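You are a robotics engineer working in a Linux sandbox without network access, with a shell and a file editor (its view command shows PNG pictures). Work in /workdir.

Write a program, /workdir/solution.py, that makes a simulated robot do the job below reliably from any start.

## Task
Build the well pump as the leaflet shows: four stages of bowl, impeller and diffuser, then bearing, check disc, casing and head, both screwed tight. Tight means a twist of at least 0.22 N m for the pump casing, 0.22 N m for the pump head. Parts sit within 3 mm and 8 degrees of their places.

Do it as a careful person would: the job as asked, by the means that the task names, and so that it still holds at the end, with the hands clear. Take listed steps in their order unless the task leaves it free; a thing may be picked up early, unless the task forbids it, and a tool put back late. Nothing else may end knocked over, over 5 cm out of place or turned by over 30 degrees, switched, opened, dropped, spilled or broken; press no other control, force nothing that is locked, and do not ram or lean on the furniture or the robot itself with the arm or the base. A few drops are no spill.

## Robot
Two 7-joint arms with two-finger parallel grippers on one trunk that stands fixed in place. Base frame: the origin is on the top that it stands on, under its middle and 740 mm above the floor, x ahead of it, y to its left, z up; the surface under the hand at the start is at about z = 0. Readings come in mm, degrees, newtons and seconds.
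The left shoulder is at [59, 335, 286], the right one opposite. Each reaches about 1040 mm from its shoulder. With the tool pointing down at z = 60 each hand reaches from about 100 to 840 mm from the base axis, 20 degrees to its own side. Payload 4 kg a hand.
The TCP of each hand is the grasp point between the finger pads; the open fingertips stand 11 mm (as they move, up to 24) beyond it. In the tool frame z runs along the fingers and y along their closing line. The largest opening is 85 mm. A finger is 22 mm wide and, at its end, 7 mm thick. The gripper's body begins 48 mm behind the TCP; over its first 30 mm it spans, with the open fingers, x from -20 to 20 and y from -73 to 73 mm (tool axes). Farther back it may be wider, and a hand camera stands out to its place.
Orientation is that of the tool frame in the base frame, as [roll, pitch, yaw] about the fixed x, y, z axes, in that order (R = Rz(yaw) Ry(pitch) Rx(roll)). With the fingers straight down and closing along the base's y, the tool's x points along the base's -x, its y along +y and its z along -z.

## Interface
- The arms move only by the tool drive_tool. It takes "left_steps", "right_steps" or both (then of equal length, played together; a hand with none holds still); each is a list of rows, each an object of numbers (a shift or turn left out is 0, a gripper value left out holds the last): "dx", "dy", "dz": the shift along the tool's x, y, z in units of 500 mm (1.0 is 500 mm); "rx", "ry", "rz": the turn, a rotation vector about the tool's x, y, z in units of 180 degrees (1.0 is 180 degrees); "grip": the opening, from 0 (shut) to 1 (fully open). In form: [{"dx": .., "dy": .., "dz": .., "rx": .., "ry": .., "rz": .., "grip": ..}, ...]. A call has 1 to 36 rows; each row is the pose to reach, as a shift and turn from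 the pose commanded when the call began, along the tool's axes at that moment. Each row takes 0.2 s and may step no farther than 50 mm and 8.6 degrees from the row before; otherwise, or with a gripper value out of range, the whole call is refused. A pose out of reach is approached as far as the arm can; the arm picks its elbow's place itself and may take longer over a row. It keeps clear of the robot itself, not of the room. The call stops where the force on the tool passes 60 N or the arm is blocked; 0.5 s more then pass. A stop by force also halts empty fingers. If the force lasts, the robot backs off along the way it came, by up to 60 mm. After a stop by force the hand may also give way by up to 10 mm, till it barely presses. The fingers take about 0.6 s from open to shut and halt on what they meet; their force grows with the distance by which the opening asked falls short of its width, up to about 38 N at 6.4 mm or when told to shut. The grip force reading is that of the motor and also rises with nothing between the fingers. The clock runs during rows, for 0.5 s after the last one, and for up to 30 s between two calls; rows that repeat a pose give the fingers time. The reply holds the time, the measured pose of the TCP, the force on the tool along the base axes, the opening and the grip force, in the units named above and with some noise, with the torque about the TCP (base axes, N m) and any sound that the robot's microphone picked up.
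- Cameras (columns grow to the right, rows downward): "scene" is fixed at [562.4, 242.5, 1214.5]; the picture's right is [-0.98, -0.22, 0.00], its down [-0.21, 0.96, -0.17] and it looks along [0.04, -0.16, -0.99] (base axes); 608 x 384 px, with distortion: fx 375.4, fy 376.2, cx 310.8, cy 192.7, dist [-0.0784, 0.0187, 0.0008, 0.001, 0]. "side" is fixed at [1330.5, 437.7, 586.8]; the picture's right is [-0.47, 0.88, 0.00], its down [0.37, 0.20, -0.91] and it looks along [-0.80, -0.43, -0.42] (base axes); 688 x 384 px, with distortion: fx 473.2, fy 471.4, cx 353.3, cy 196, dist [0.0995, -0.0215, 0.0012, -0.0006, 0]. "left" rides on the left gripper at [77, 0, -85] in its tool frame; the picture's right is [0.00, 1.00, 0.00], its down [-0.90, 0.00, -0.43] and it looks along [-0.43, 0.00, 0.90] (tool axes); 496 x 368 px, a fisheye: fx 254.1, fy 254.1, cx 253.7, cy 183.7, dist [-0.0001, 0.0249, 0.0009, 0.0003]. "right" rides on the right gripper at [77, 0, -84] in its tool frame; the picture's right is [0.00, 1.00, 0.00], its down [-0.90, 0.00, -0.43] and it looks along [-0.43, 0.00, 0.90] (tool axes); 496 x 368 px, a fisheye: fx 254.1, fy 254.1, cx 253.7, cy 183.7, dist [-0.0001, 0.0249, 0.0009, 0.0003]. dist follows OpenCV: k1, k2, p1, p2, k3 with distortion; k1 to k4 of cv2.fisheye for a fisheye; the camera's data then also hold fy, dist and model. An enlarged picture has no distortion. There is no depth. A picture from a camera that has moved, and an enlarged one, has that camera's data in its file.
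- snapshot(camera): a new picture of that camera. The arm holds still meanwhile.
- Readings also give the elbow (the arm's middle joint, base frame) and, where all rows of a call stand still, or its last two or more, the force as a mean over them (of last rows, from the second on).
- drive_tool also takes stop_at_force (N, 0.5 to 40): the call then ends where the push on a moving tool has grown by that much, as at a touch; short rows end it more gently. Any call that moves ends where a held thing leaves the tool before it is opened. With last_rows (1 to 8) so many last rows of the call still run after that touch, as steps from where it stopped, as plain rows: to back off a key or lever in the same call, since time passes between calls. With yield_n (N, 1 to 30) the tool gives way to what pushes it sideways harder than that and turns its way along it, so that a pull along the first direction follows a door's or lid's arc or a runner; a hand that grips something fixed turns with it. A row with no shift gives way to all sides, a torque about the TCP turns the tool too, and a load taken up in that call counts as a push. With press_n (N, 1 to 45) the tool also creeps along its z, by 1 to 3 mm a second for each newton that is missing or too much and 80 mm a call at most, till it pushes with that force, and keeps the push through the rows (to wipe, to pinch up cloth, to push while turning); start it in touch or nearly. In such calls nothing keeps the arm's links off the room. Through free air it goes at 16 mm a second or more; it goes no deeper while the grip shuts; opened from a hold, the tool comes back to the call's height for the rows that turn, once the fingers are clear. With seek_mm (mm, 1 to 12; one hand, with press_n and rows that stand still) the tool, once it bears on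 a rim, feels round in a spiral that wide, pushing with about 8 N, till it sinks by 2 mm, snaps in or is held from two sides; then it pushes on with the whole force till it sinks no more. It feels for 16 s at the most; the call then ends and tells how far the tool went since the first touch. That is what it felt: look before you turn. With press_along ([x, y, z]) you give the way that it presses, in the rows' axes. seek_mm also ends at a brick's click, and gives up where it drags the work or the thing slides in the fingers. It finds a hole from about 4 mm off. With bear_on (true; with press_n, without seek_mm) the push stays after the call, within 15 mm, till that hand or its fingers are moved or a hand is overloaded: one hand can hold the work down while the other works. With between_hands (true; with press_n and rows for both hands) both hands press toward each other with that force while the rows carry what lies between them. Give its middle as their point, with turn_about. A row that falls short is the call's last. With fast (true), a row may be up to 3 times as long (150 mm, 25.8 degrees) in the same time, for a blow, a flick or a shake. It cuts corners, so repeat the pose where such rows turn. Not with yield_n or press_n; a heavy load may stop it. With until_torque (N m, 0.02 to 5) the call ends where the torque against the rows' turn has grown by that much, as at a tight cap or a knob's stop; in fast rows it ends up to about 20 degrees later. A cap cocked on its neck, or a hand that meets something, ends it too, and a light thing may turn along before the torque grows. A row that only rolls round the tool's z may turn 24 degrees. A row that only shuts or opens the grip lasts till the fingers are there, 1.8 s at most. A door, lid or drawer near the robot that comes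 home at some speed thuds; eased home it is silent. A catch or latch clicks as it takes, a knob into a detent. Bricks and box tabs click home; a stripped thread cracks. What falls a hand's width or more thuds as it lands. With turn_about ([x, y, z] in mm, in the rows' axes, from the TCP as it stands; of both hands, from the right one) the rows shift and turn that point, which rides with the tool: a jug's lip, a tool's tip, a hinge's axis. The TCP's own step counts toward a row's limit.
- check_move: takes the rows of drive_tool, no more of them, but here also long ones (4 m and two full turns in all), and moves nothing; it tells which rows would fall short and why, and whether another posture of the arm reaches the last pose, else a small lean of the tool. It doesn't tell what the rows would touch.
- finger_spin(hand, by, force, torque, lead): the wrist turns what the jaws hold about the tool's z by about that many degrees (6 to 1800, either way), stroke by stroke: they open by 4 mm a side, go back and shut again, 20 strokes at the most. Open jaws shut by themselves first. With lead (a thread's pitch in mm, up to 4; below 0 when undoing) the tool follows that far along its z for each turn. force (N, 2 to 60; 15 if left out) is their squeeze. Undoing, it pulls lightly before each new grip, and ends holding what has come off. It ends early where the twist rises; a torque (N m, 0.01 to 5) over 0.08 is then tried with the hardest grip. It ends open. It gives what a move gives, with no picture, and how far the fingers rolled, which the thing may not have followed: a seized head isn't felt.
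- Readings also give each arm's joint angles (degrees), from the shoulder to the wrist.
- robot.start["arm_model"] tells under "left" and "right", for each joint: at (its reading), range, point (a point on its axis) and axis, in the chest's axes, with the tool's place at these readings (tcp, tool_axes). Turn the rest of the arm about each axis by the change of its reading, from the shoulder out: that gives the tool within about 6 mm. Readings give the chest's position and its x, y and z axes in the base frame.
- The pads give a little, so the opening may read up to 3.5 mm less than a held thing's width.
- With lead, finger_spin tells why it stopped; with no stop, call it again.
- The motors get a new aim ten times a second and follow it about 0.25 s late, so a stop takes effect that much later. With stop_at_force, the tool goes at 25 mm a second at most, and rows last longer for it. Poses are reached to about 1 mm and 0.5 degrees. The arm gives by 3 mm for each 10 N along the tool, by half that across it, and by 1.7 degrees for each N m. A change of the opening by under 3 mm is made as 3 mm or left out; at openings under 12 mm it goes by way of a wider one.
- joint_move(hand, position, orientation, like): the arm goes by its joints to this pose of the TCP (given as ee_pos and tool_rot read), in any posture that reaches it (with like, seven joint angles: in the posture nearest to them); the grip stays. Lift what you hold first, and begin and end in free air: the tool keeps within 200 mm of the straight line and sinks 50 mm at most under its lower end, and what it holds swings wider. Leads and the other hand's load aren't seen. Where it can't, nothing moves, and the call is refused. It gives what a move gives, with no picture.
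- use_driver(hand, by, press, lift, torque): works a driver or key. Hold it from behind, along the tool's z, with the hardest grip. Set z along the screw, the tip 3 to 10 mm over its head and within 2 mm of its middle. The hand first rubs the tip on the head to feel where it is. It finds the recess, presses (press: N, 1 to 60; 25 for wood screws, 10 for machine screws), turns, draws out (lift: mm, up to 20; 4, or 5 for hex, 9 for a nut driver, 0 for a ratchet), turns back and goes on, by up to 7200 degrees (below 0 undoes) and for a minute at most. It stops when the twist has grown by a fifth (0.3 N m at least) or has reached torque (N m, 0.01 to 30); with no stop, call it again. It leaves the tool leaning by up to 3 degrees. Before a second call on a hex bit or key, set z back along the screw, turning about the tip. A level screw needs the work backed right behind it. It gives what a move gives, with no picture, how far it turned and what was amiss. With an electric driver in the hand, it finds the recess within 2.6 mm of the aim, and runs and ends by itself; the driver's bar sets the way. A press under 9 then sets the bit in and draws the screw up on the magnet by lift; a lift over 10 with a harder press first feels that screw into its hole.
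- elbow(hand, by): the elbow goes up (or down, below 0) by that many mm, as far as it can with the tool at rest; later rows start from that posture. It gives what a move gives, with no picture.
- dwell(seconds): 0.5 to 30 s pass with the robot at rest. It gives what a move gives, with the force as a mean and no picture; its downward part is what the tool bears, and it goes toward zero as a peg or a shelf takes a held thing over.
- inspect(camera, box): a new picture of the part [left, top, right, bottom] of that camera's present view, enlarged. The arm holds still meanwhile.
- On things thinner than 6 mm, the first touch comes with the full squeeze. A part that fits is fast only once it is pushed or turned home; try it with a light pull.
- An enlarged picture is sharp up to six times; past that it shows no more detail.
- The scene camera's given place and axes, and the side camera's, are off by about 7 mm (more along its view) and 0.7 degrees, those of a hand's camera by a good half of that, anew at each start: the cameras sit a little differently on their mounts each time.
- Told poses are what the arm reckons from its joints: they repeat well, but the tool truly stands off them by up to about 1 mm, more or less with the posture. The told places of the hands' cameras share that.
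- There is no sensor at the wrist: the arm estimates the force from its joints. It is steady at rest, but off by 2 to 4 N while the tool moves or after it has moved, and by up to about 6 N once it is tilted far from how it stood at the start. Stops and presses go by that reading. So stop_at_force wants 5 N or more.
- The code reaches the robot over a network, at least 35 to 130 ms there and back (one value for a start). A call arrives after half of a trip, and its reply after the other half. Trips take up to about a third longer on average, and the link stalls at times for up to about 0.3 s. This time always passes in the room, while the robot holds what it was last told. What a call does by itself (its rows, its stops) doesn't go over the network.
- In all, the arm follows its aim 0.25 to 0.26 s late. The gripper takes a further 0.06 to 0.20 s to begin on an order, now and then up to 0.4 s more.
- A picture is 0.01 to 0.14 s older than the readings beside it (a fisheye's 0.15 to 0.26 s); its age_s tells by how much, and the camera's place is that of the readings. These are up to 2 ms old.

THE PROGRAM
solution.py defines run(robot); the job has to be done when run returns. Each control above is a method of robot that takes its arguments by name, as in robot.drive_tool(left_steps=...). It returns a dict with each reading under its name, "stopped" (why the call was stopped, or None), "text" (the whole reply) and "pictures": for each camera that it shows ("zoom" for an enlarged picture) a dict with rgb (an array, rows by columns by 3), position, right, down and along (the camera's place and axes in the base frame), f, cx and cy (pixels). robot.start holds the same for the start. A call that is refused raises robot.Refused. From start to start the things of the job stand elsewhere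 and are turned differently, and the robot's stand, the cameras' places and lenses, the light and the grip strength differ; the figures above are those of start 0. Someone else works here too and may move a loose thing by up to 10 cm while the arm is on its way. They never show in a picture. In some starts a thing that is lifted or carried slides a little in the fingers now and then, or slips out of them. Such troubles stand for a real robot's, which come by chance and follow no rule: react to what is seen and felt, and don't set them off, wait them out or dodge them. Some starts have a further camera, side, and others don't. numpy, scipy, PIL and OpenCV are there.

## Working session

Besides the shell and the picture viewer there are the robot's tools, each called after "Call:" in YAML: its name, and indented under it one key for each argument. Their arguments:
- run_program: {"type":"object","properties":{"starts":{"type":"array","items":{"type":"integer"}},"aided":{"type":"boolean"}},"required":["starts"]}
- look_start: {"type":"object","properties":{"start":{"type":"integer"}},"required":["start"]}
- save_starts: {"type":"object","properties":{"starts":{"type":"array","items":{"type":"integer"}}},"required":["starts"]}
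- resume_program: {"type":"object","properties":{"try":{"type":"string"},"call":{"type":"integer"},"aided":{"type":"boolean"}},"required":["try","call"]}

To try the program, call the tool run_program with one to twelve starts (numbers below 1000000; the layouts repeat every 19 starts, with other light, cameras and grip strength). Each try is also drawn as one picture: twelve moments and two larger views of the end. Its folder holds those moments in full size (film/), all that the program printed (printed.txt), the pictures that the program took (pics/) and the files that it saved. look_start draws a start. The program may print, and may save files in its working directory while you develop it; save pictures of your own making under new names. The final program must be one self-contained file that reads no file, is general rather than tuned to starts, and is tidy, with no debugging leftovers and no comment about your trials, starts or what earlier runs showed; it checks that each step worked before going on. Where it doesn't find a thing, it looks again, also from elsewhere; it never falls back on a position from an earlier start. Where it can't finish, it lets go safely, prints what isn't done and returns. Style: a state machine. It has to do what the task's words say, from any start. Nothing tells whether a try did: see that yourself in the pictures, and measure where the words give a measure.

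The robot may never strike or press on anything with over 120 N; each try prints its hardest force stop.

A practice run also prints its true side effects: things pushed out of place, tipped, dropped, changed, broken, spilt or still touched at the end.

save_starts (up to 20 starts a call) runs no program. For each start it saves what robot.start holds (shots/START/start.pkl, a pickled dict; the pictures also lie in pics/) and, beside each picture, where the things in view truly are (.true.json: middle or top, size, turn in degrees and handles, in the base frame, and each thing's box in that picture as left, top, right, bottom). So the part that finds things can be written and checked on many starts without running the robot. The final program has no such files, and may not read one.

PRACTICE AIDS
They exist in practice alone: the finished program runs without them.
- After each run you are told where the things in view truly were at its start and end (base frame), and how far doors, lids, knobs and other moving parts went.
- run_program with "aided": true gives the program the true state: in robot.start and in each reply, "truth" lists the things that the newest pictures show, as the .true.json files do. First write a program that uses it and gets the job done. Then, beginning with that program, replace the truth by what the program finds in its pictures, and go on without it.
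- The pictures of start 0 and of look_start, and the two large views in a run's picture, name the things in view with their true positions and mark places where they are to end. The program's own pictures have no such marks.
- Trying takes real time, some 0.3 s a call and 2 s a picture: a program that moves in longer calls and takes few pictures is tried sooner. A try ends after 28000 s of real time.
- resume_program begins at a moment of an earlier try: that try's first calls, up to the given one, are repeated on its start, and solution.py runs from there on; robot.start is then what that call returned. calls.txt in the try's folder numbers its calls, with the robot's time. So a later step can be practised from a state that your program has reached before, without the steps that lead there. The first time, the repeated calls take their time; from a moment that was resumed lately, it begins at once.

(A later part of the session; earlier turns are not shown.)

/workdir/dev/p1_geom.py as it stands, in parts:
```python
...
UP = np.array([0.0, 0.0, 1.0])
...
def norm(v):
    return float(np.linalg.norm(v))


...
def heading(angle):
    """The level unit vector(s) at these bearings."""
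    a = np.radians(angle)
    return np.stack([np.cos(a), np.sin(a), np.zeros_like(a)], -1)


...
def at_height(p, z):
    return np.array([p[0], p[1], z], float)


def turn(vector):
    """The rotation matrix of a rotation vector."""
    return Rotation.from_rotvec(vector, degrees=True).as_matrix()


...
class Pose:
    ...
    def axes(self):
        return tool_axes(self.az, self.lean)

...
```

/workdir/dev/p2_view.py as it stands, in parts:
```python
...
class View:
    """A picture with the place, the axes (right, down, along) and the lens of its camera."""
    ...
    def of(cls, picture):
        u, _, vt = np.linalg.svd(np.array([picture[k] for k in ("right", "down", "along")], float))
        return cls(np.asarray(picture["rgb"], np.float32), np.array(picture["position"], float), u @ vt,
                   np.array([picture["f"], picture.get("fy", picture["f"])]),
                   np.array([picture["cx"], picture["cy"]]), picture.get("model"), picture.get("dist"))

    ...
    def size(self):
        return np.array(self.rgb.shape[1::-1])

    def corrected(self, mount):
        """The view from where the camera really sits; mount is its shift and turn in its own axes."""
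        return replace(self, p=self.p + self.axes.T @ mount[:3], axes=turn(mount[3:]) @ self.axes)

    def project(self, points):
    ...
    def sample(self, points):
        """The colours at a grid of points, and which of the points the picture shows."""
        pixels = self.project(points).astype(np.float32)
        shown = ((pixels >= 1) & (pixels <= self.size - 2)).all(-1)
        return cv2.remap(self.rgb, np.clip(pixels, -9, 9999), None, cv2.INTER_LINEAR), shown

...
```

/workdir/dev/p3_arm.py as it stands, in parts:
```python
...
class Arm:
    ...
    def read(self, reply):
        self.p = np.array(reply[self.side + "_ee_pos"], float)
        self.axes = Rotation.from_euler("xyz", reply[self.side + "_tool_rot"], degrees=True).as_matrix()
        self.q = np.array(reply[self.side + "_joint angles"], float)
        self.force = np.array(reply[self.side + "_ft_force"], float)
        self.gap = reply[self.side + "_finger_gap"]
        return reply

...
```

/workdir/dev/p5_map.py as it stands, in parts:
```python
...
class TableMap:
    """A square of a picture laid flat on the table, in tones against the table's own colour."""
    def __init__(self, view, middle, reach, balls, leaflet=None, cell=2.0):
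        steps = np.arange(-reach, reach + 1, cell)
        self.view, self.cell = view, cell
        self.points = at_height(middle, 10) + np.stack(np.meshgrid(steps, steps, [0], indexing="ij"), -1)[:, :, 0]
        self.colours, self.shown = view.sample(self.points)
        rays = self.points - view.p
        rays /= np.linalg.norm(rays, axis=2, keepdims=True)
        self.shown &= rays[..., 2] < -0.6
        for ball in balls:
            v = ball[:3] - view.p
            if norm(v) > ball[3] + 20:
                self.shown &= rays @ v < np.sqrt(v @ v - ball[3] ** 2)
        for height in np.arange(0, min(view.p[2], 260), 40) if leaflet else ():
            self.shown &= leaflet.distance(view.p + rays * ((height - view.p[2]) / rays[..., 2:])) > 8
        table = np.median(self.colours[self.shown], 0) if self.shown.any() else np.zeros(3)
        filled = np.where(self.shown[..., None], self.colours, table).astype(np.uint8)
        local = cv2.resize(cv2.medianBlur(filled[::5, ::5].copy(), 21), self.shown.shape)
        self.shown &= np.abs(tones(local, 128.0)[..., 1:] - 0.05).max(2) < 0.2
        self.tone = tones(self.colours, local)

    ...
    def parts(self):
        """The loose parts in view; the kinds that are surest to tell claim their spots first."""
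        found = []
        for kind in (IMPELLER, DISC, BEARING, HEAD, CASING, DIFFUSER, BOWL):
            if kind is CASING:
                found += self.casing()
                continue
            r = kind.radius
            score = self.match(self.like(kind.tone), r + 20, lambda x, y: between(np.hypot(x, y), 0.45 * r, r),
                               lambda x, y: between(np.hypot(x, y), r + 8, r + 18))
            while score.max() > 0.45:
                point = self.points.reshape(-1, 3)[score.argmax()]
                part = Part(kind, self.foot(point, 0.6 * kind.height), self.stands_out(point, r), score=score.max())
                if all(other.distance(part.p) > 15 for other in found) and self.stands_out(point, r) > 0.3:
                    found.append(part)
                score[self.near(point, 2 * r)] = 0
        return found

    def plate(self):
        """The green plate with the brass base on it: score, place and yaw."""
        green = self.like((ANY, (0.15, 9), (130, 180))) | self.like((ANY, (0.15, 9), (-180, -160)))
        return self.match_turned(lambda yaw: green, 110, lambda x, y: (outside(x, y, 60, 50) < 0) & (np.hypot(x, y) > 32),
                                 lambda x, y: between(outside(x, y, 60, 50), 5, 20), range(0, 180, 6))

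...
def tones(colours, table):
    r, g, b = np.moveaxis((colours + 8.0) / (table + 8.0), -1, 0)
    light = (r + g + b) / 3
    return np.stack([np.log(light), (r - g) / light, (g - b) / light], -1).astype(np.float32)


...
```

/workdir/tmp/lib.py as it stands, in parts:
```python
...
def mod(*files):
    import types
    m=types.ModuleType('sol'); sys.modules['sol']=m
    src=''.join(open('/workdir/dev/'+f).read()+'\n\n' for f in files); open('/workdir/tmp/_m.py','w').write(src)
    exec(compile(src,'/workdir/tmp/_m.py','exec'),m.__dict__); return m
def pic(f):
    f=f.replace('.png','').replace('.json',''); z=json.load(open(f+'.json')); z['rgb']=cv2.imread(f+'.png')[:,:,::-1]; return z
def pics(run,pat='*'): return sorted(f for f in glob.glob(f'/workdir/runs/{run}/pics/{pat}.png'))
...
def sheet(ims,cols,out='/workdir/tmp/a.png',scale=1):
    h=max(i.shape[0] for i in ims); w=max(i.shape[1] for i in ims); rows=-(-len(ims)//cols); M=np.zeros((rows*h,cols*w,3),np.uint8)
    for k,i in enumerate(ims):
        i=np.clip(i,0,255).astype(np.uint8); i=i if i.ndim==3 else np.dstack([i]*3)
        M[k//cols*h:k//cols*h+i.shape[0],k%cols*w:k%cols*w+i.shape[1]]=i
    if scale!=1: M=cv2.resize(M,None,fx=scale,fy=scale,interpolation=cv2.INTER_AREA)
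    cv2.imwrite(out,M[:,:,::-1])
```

View /workdir/tmp/a.png

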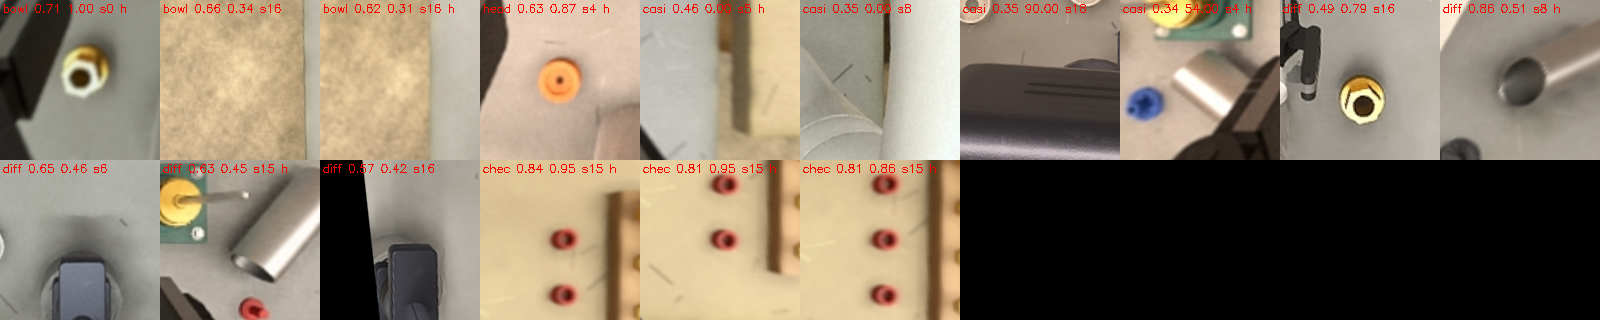

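```bash
cd /workdir; python3 - <<'E'
s=open('dev/p5_map.py').read()
s=s.replace("""self.shown &= np.abs(tones(local, 128.0)[..., 1:] - 0.05).max(2) < 0.2""","""cast = tones(local, 128.0)[..., 1:]
        self.shown &= np.abs(cast - 0.05).max(2) < 0.2
        if self.shown.any():
            self.shown &= np.abs(cast - np.median(cast[self.shown], 0)).max(2) < 0.1""")
s=s.replace("> 0.3:\n                    found.append","> 0.36:\n                    found.append")
open('dev/p5_map.py','w').write(s)
E
cat > dev/p6_fit.py <<'E'
# ---------------------------------------------------------------- fitting outlines to close-up pictures
# An outline is an array of points (n, 2, 3): each place with the direction across the edge there.

def circle(radius, height, count=60):
    normals = heading(np.arange(count) * 360 / count)
    return np.stack([radius * normals + height * UP, normals], 1)


def polygon(distances, half_lengths, height, count):
    """The sides of a polygon, the first facing along x."""
    sides = []
    for i, (distance, half) in enumerate(zip(distances, half_lengths)):
        normal = heading(i * 360 / len(distances))
        points = distance * normal + height * UP + np.linspace(-half, half, count)[:, None] * np.cross(UP, normal)
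        sides.append(np.stack([points, 0 * points + normal], 1))
    return np.vstack(sides)


def hexagon(across, height):
    return polygon([across / 2] * 6, [0.21 * across] * 6, height, 7)


def placed(outline, p, axes):
    return outline @ axes.T + np.stack([p, np.zeros(3)])


def edge_strength(view, outline, offsets, blur, light=1.0):
    """How fast the colour changes across each point of the outline, at these offsets from it."""
    colours, shown = view.sample(outline[:, :1] + outline[:, 1:] * offsets[:, None])
    step = offsets[1] - offsets[0]
    slope = gaussian_filter1d(tones(colours, 128.0) * (light, 1, 1), blur / step, axis=1, order=1) / step
    return np.linalg.norm(slope, axis=2) * shown.all(1)[:, None]


def fit_outlines(scene, x, prior, reaches, light=1.0):
    """Adjusts x until the outlines lie on the nearest edges; scene(x) gives (view, outline) pairs.

    prior is the spread allowed to each value of x.  Returns x and the share of the points that fit.
    """
    start, misses = x, None
    for reach in reaches:
        offsets, marks = np.linspace(-1.5 * reach, 1.5 * reach, 61), []
        for view, outline in scene(x):
            strength = edge_strength(view, outline, offsets, max(0.2, reach / 8), light)
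            best = (strength * np.exp(-0.5 * (offsets / reach) ** 2))[:, 1:-1].argmax(1) + 1
            left, peak, right = (strength[np.arange(len(best)), best + i] for i in (-1, 0, 1))
            found = offsets[best] + 0.025 * reach * np.clip((left - right) / (left - 2 * peak + right - 1e-9), -1, 1)
            points, normals = outline[:, 0], outline[:, 1]
            pixels = view.project(points + normals * found[:, None])
            across = view.project(points + normals * (found[:, None] + 1)) - pixels
            marks.append((pixels, across / (across ** 2).sum(1, keepdims=True), peak > 0.02))

        def residuals(x):
            edges = [(((view.project(outline[:, 0]) - pixels) * across).sum(1))[seen]
                     for (view, outline), (pixels, across, seen) in zip(scene(x), marks)]
            return np.concatenate([*edges, (x - start) / prior * 0.3])

        result = least_squares(residuals, x, loss="cauchy", f_scale=reach / 4, max_nfev=12)
        x, misses = result.x, result.fun[:-len(x)]
    return x, (np.abs(misses) < 0.3).sum() / sum(len(seen) for _, _, seen in marks)


def best_shift(view, outline, shifts):
    """The shift that brings the outline onto the most edge."""
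    points = outline[:, 0] + shifts[:, None]
    inner, outer = (tones(view.sample(points + outline[:, 1] * side)[0], 128.0) for side in (-0.5, 0.5))
    return shifts[np.minimum(np.linalg.norm(inner - outer, axis=2), 0.2).sum(1).argmax()]


def grid(reach, step, *directions):
    """Shifts along the directions."""
    steps = np.meshgrid(*[np.arange(-reach, reach + step / 2, step)] * len(directions))
    return np.stack(steps, -1).reshape(-1, len(directions)) @ np.array(directions, float)


PLATE = polygon([60, 50, 60, 50], [42, 52, 42, 52], 5.6, 20)
BRASS, SHAFT = circle(28.05, 54.5), hexagon(8, 172.7)


def calibrate(views, pump, yaw):
    """From views above the bare base: the camera's mount, the pump's place and turn, and the share that fits."""
    x, share = np.array([0, 0, 0, 0, 0, 0, pump[0], pump[1], yaw], float), 0
    for outline, reaches in ((PLATE, (14, 8, 4)), (np.vstack([PLATE, BRASS]), (3, 2)),
                             (np.vstack([PLATE, BRASS, SHAFT]), (1.5, 1, 0.7))):
        def scene(x, outline=outline):
            return [(view.corrected(x[:6]), placed(outline, at_height(x[6:], 0), turn(x[8] * UP))) for view in views]

        x, share = fit_outlines(scene, x, np.array([6, 6, 6, 1, 1, 1, 50, 50, 50]), reaches, light=0.3)
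    return x[:6], at_height(x[6:], 0), x[8], share
E
cd tmp; cat > t16.py <<'E'
from lib import *
import time
np.set_printoptions(precision=2)
S=mod('p1_geom.py','p0_kinds.py','p2_view.py','p4_room.py','p5_map.py','p6_fit.py'); ims=[]
for s in range(10,19):
    run=f'018_start{s}'; fs=pics(run,'*zoom')[-8::2]; V=[S.View.of(pic(f)) for f in fs]
    w=S.View.of(pic(pics(run,'*left')[-1])); t0=time.time()
    sc,p,yaw=S.TableMap(w,w.p,160,[]).plate()
    m,P,y,sh=S.calibrate(V[1:],p,yaw); t1=time.time()
    m2,P2,y2,sh2=S.calibrate(V,p,yaw)
    # per view pump position with this mount
    O=np.vstack([S.PLATE,S.BRASS,S.SHAFT]); dv=[]
    for v in V:
        x,q=S.fit_outlines(lambda x:[(v.corrected(m),S.placed(O,x[:3],S.turn([x[3],x[4],y+x[5]])if 0 else S.turn(x[3:])@S.turn(y*S.UP)))],np.r_[P,0,0,0],np.ones(6)*5,(1.5,1,.7),0.3); dv.append(np.r_[x[:3]-P,q])
    print(s,round(sc,2),p[:2],m,P[:2],round(y,2),round(sh,2),round(t1-t0,1),'d4',m2[:3]-m[:3],(P2-P)[:2]); print('    ',*dv)
    v=V[2].corrected(m); im=v.rgb.astype(np.uint8).copy()
    for q in v.project(S.placed(O,P,S.turn(y*S.UP))[:,0]): im[int(q[1]+.5),int(q[0]+.5)]=(255,0,255)
    ims.append(im)
sheet(ims[:4],4)
E
python3 t16.py
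```

```text
10 0.81 [346.4 -13.8] [  1.68  -0.39  -5.24  -0.15  -2.03 -11.57] [344.17 -13.04] 77.9 0.97 0.2 d4 [ 0.14 -0.21 -0.02] [ 0.1  -0.76]
     [ 0.1  -0.08 -0.34  0.98] [-0.14  0.01 -0.02  0.99] [ 0.08  0.01 -0.38  0.98] [-0.08 -0.07  0.28  0.99]
11 0.83 [294.5 -13.4] [-1.46 -0.05  2.46 -0.28  0.09 -0.25] [295.5  -13.74] 90.28 0.98 0.2 d4 [ 0.04 -0.08 -0.03] [-2.41 -0.41]
     [-0.19  0.16 -0.39  0.99] [-0.05 -0.04 -0.09  0.98] [0.1  0.05 0.3  0.98] [-0.08 -0.   -0.36  0.99]
12 0.83 [344.5  34.6] [-1.11 -0.04  4.4   0.1   3.11 17.27] [346.66  38.34] 107.57 0.97 0.2 d4 [-0.35 -0.47  0.06] [-1.01 -1.2 ]
     [ 0.35  0.34 -0.46  0.99] [-0.03 -0.06 -0.22  0.98] [0.01 0.01 0.08 0.98] [ 0.04 -0.04  0.16  0.99]
13 0.85 [343.8 -65. ] [-3.37 -1.06  4.74 -0.18  1.55  9.31] [346.65 -62.75] 99.57 0.99 0.2 d4 [ 0.22 -0.31  0.06] [-0.19 -0.45]
     [ 0.18 -0.11  0.02  0.98] [ 0.02 -0.   -0.14  0.98] [-0.01 -0.    0.11  0.98] [0.02 0.02 0.06 0.99]
14 0.78 [345.9 -69.6] [-1.95 -0.4  -4.78 -0.11 -0.7  -6.75] [344.37 -60.32] 83.3 0.76 0.2 d4 [ 0.09 -0.02 -0.1 ] [ 0.48 -2.07]
     [-0.27 -0.25 -0.54  0.77] [-0.3   0.06  0.17  0.82] [ 0.07 -0.01  0.11  0.79] [-0.11  0.01  0.05  0.8 ]Traceback (most recent call last):
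  File "/workdir/tmp/t16.py", line 17, in <module>
    for q in v.project(S.placed(O,P,S.turn(y*S.UP))[:,0]): im[int(q[1]+.5),int(q[0]+.5)]=(255,0,255)
                                                           ~~^^^^^^^^^^^^^^^^^^^^^^^^^^^
IndexError: index 503 is out of bounds for axis 1 with size 496
```

```bash
cd /workdir; python3 - <<'E'
s=open('dev/p6_fit.py').read()
a=s.index('def fit_outlines'); b=s.index('def best_shift')
s=s[:a]+'''def fit_outlines(scene, x, expected, spread, reaches, light=1.0):
    """Adjusts x until the outlines lie on the nearest edges; scene(x) gives (view, outline) pairs.

    Returns x, which keeps to the expected values within their spread, and the share of the points that fit.
    """
    for reach in reaches:
        offsets, marks = np.linspace(-1.5 * reach, 1.5 * reach, 61), []
        for view, outline in scene(x):
            strength = edge_strength(view, outline, offsets, max(0.2, reach / 8), light)
            best = (strength * np.exp(-0.5 * (offsets / reach) ** 2))[:, 1:-1].argmax(1) + 1
            left, peak, right = (strength[np.arange(len(best)), best + i] for i in (-1, 0, 1))
            found = offsets[best] + 0.025 * reach * np.clip((left - right) / (left - 2 * peak + right - 1e-9), -1, 1)
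            points, normals = outline[:, 0], outline[:, 1]
            pixels = view.project(points + normals * found[:, None])
            across = view.project(points + normals * (found[:, None] + 1)) - pixels
            marks.append((pixels, across / (across ** 2).sum(1, keepdims=True), peak > 0.02))

        def misses(x):
            return np.concatenate([((view.project(outline[:, 0]) - pixels) * across).sum(1)[seen]
                                   for (view, outline), (pixels, across, seen) in zip(scene(x), marks)])

        def residuals(x):
            miss = misses(x) * 4 / reach
            return np.concatenate([miss / np.sqrt(1 + miss ** 2) * np.sqrt(60 / max(len(miss), 60)),
                                   (x - expected) / spread])

        x = least_squares(residuals, x, method="lm", max_nfev=150).x
    return x, (np.abs(misses(x)) < 0.3).sum() / sum(len(seen) for _, _, seen in marks)


'''+s[b:]
s=s.replace("""    x, share = np.array([0, 0, 0, 0, 0, 0, pump[0], pump[1], yaw], float), 0
""","""    x = expected = np.array([0, 0, 0, 0, 0, 0, pump[0], pump[1], yaw], float)
""").replace("fit_outlines(scene, x, np.array([6, 6, 6, 1, 1, 1, 50, 50, 50]),","fit_outlines(scene, x, expected, np.array([6, 6, 6, 0.6, 0.6, 0.6, 50, 50, 50]),")
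open('dev/p6_fit.py','w').write(s)
E
cd tmp; sed -i 's/np.r_\[P,0,0,0\],np.ones/np.r_[P,0,0,0],np.r_[P,0,0,0],np.ones/; s/im\[int(q\[1\]+.5),int(q\[0\]+.5)\]=(255,0,255)/cv2.circle(im,(int(q[0]+.5),int(q[1]+.5)),0,(255,0,255),1)/; s/ims\[:4\]/ims[3:7]/' t16.py; python3 t16.py
```

```text
10 0.81 [346.4 -13.8] [ 1.83 -0.57 -5.39 -0.22 -0.09 -0.03] [344.67 -16.18] 89.59 0.91 0.3 d4 [ 0.44 -0.61  0.17] [ 0.03 -0.05]
     [ 0.02 -0.2  -0.23  0.98] [-0.01 -0.06  0.15  0.99] [ 0.03  0.06 -0.26  0.98] [ 0.   -0.11  0.43  0.99]
11 0.83 [294.5 -13.4] [-1.49 -0.05  2.47 -0.28  0.12 -0.03] [295.6  -13.73] 90.5 0.98 0.2 d4 [ 0.    0.12 -0.01] [-0.04  0.01]
     [-0.22  0.15 -0.45  0.99] [-0.05 -0.04 -0.11  0.98] [0.08 0.04 0.24 0.98] [-0.1  -0.   -0.41  0.99]
12 0.83 [344.5  34.6] [-1.34 -0.81  4.59  0.1   0.21  0.03] [344.26  35.88] 90.09 0.9 0.2 d4 [-0.12  0.14 -0.15] [0.07 0.23]
     [ 0.31  0.05 -0.53  0.99] [-0.05 -0.11 -0.27  0.98] [0.36 0.08 0.02 0.98] [-0.01 -0.03  0.05  0.99]
13 0.85 [343.8 -65. ] [-2.84 -1.65  4.78 -0.16 -0.02  0.12] [345.9  -64.16] 90.25 0.99 0.2 d4 [ 0.26 -0.07  0.1 ] [-0.01 -0.  ]
     [-0.04 -0.23  0.06  0.98] [-0.01  0.02 -0.07  0.98] [-0.03 -0.15  0.17  0.98] [0.07 0.01 0.12 0.99]
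14 0.78 [345.9 -69.6] [-2.17 -0.17 -4.73 -0.06  0.42 -0.14] [345.82 -65.56] 89.99 0.71 0.2 d4 [ 0.12 -0.04 -0.01] [ 0.01 -0.06]
     [-0.16 -0.21 -0.23  0.73] [-0.5   0.03  0.12  0.81] [ 0.01 -0.1   0.06  0.79] [0.06 0.04 0.04 0.81]
15 0.84 [345.8 132.7] [-2.86  2.56 -3.14 -0.23  0.37 -0.11] [344.59 136.97] 90.0 0.94 0.2 d4 [-0.04  0.1  -0.02] [-0.02  0.  ]
     [-0.51  0.16 -0.76  0.97] [ 0.07 -0.01 -0.09  0.99] [ 0.    0.26 -0.42  0.99] [-0.02  0.    0.18  0.99]
16 0.84 [488.7   2.6] [-2.1   4.17 -1.8   0.03  0.24 -0.01] [484.86   6.2 ] -0.17 0.92 0.3 d4 [-0.07  0.17  0.06] [-0.01  0.04]
     [-0.17  0.24 -0.26  0.99] [-0.05 -0.03  0.17  0.99] [ 0.07  0.13 -0.28  0.98] [-0.09 -0.04  0.13  0.99]
17 0.83 [491.4   4.1] [ 0.81  4.93  1.56  0.06 -0.06  0.04] [484.39   4.03] 0.16 0.9 0.2 d4 [ 0.16  0.25 -0.12] [-0.05  0.03]
     [-0.23 -0.01  0.06  0.93] [0.02 0.03 0.05 0.87] [-0.13 -0.2  -0.29  0.86] [ 0.06  0.01 -0.1   0.97]
18 0.83 [344.5 -65.9] [-1.51  0.01  2.85  0.22  0.07 -0.03] [342.62 -64.53] 90.4 0.85 0.2 d4 [-0.63  0.32 -0.13] [0.28 0.08]
     [ 0.06  0.56 -0.29  0.99] [ 0.02 -0.    0.08  0.99] [-0.07  0.42  0.07  0.99] [-0.03 -0.06  0.05  0.99]
```

View /workdir/tmp/a.png

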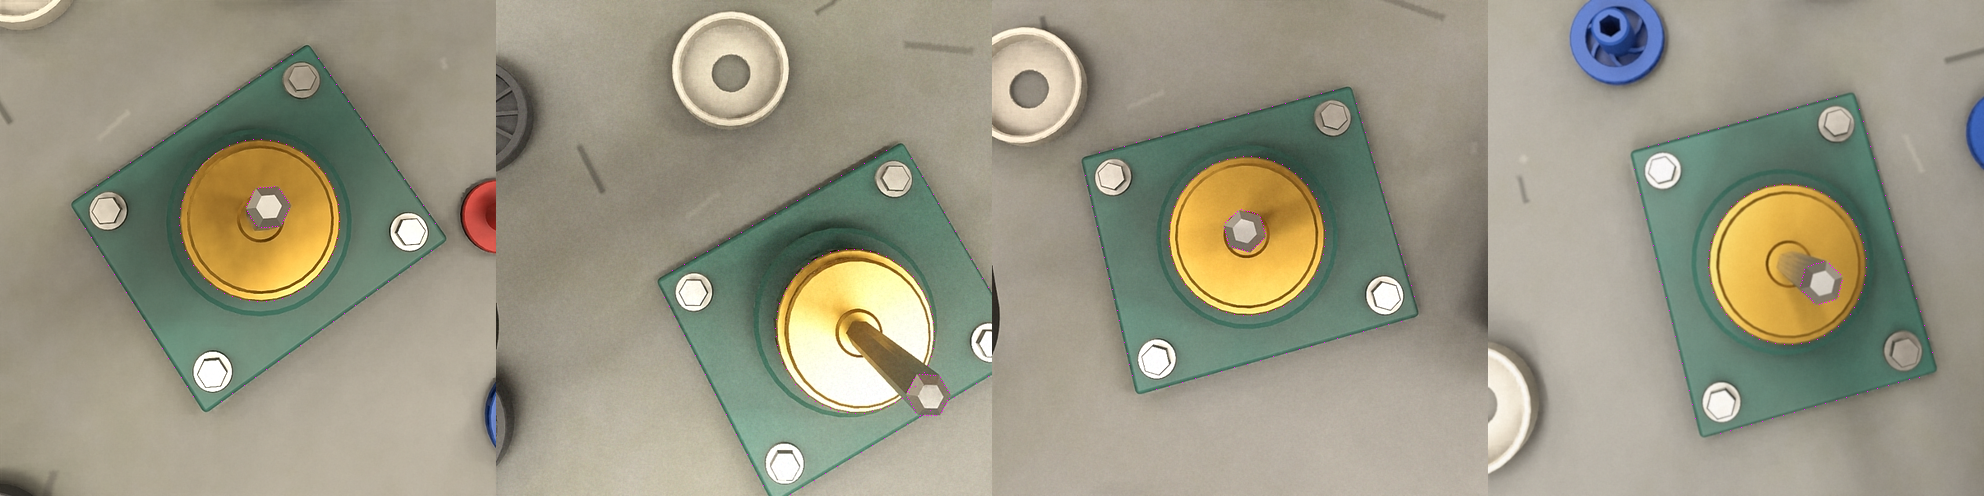

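```bash
cd /workdir; sed -n 1,32p runs/007_start0/printed.txt | cut -c1-170; cd tmp; cat > t17.py <<'E'
from lib import *
S=mod('p1_geom.py','p0_kinds.py','p2_view.py','p4_room.py'); ims=[]
for s in (0,2,14,17,5,16):
    st=start(s)
    for cam in ('side','scene'):
        if cam not in st['pictures']: continue
        v=S.View.of(st['pictures'][cam]); c=v.project(np.array([0,0,80.])); k=4
        if not (30<c[0]<v.size[0]-30 and 30<c[1]<v.size[1]-20): continue
        M=np.array([[k,0,150-k*c[0]],[0,k,150-k*c[1]]]); im=cv2.warpAffine(v.rgb.astype(np.uint8),M,(300,300),flags=cv2.INTER_CUBIC)
        def ln(P,col): q=v.project(np.array(P,float))*k+M[:,2]; cv2.polylines(im,[q.astype(np.int32)],False,col,1)
        ln(S.heading(np.arange(0,361,15.))*50+[-15,0,0],(255,0,0)); ln([[70,-25,100],[70,25,100],[-70,25,100],[-70,-25,100],[70,-25,100]],(0,255,0)); ln([[0,0,0],[0,0,300]],(255,255,0)); ims.append(im)
sheet(ims,6)
E
python3 t17.py
```

```text
bowl [521. 182.   0.] 15.0 30
  near [486.    6.4  67.9] [ 0.4 -0.2  1.3] None
  seat [485.    6.1  63. ] [-0.8  0.6  1.3] stopped in row 12 (l
[('pump bowl', [485.0, 5.0, 70.0], -164.0, 0)]
impeller [334. 186.   0.] 46.0 30
  z 176.0 [484.9   5.7 176.2] [0.8 0.5 2.4] [-0.1  0.3 -0.1] None []
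  z 172.0 [485.8   6.9 172.9] [-0.5 -1.2  0.4] [ 0.1 -0.1  0.1] None []
  z 168.0 [485.    5.6 170.9] [-0.4  1.2  6.6] [-0.1  0.1 -0.2] None []
  z 164.0 [485.2   5.2 166.9] [-2.7  1.5 11. ] [ 0.1  0.  -0.2] None []
  z 155.0 [485.5   5.2 160.5] [-3.5  1.5 20.5] [-0.1  0.1 -0.2] None []
  z 140.0 [485.3   5.7 140.3] [-3.7 -0.8 21.7] [ 0.1  0.1 -0. ] None []
  z 125.0 [485.3   5.6 124.7] [-3.3 -1.5 21.5] [ 0.  -0.  -0.2] None []
  z 110.0 [485.6   5.7 111.3] [-3.7 -0.7 20.3] [-0.2 -0.2 -0.3] None []
  z 95.0 [485.4   5.8  95.1] [-1.  -2.8 19.6] [-0.1 -0.  -0.2] None []
  z 80.0 [485.4   5.9  80.7] [ 1.1 -1.3 21.8] [-0.2  0.1 -0.2] None []
  z 71 [485.6   5.6  72. ] [-0.6 -4.8 20.3] [-0.1 -0.2 -0.2] None []
  z 68 [485.6   6.   68. ] [ 1.9 -4.7 21.9] [-0.3  0.1 -0.2] None []
  z 66 [485.7   5.7  66.3] [ 2.  -3.5 21.5] [-0.3  0.1 -0.3] None []
  z 65 [485.6   5.8  65.5] [ 3.6 -5.4 22.1] [-0.2  0.  -0.2] None []
[('pump bowl', [485.0, 5.0, 70.0], -164.0, 0), ('pump impeller', [485.0, 5.0, 80.0], -63.0, 1)]
diffuser [714. -23.   0.] 15.0 30
  near [485.4   5.8  77. ] [-0.8  0.4  3.2] None
  seat [485.6   5.6  74.6] [ 1.8 -0.2  0.7] stopped in row 12 (l
[('pump bowl', [485.0, 5.0, 70.0], -164.0, 0), ('pump impeller', [485.0, 5.0, 80.0], -63.0, 0), ('pump diffuser', [486.0, 5.0, 81.0], -76.0, 0)]
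bowl [632. 184.   0.] 15.0 30
  near [484.9   5.7  92.3] [-0.8 -0.5  2.1] None
  seat [485.2   5.7  88.1] [0.  0.6 1. ] stopped in row 13 (l
[('pump bowl', [485.0, 5.0, 70.0], -164.0, 0), ('pump impeller', [485.0, 5.0, 80.0], -63.0, 0), ('pump diffuser', [486.0, 5.0, 81.0], -76.0, 0), ('pump bowl', [485.0, 5.0
impeller [113. -33.   0.] -134.0 30
  z 176.0 [485.8   6.  175.5] [0.3 0.6 1.4] [-0.1  0.1 -0.2] None []
  z 172.0 [485.3   6.4 171.6] [ 0.  -0.4  0.9] [ 0.  -0.1 -0.1] None []
  z 168.0 [485.5   6.  170.4] [-0.9  1.5  7.2] [-0.1  0.1 -0.2] None []
```

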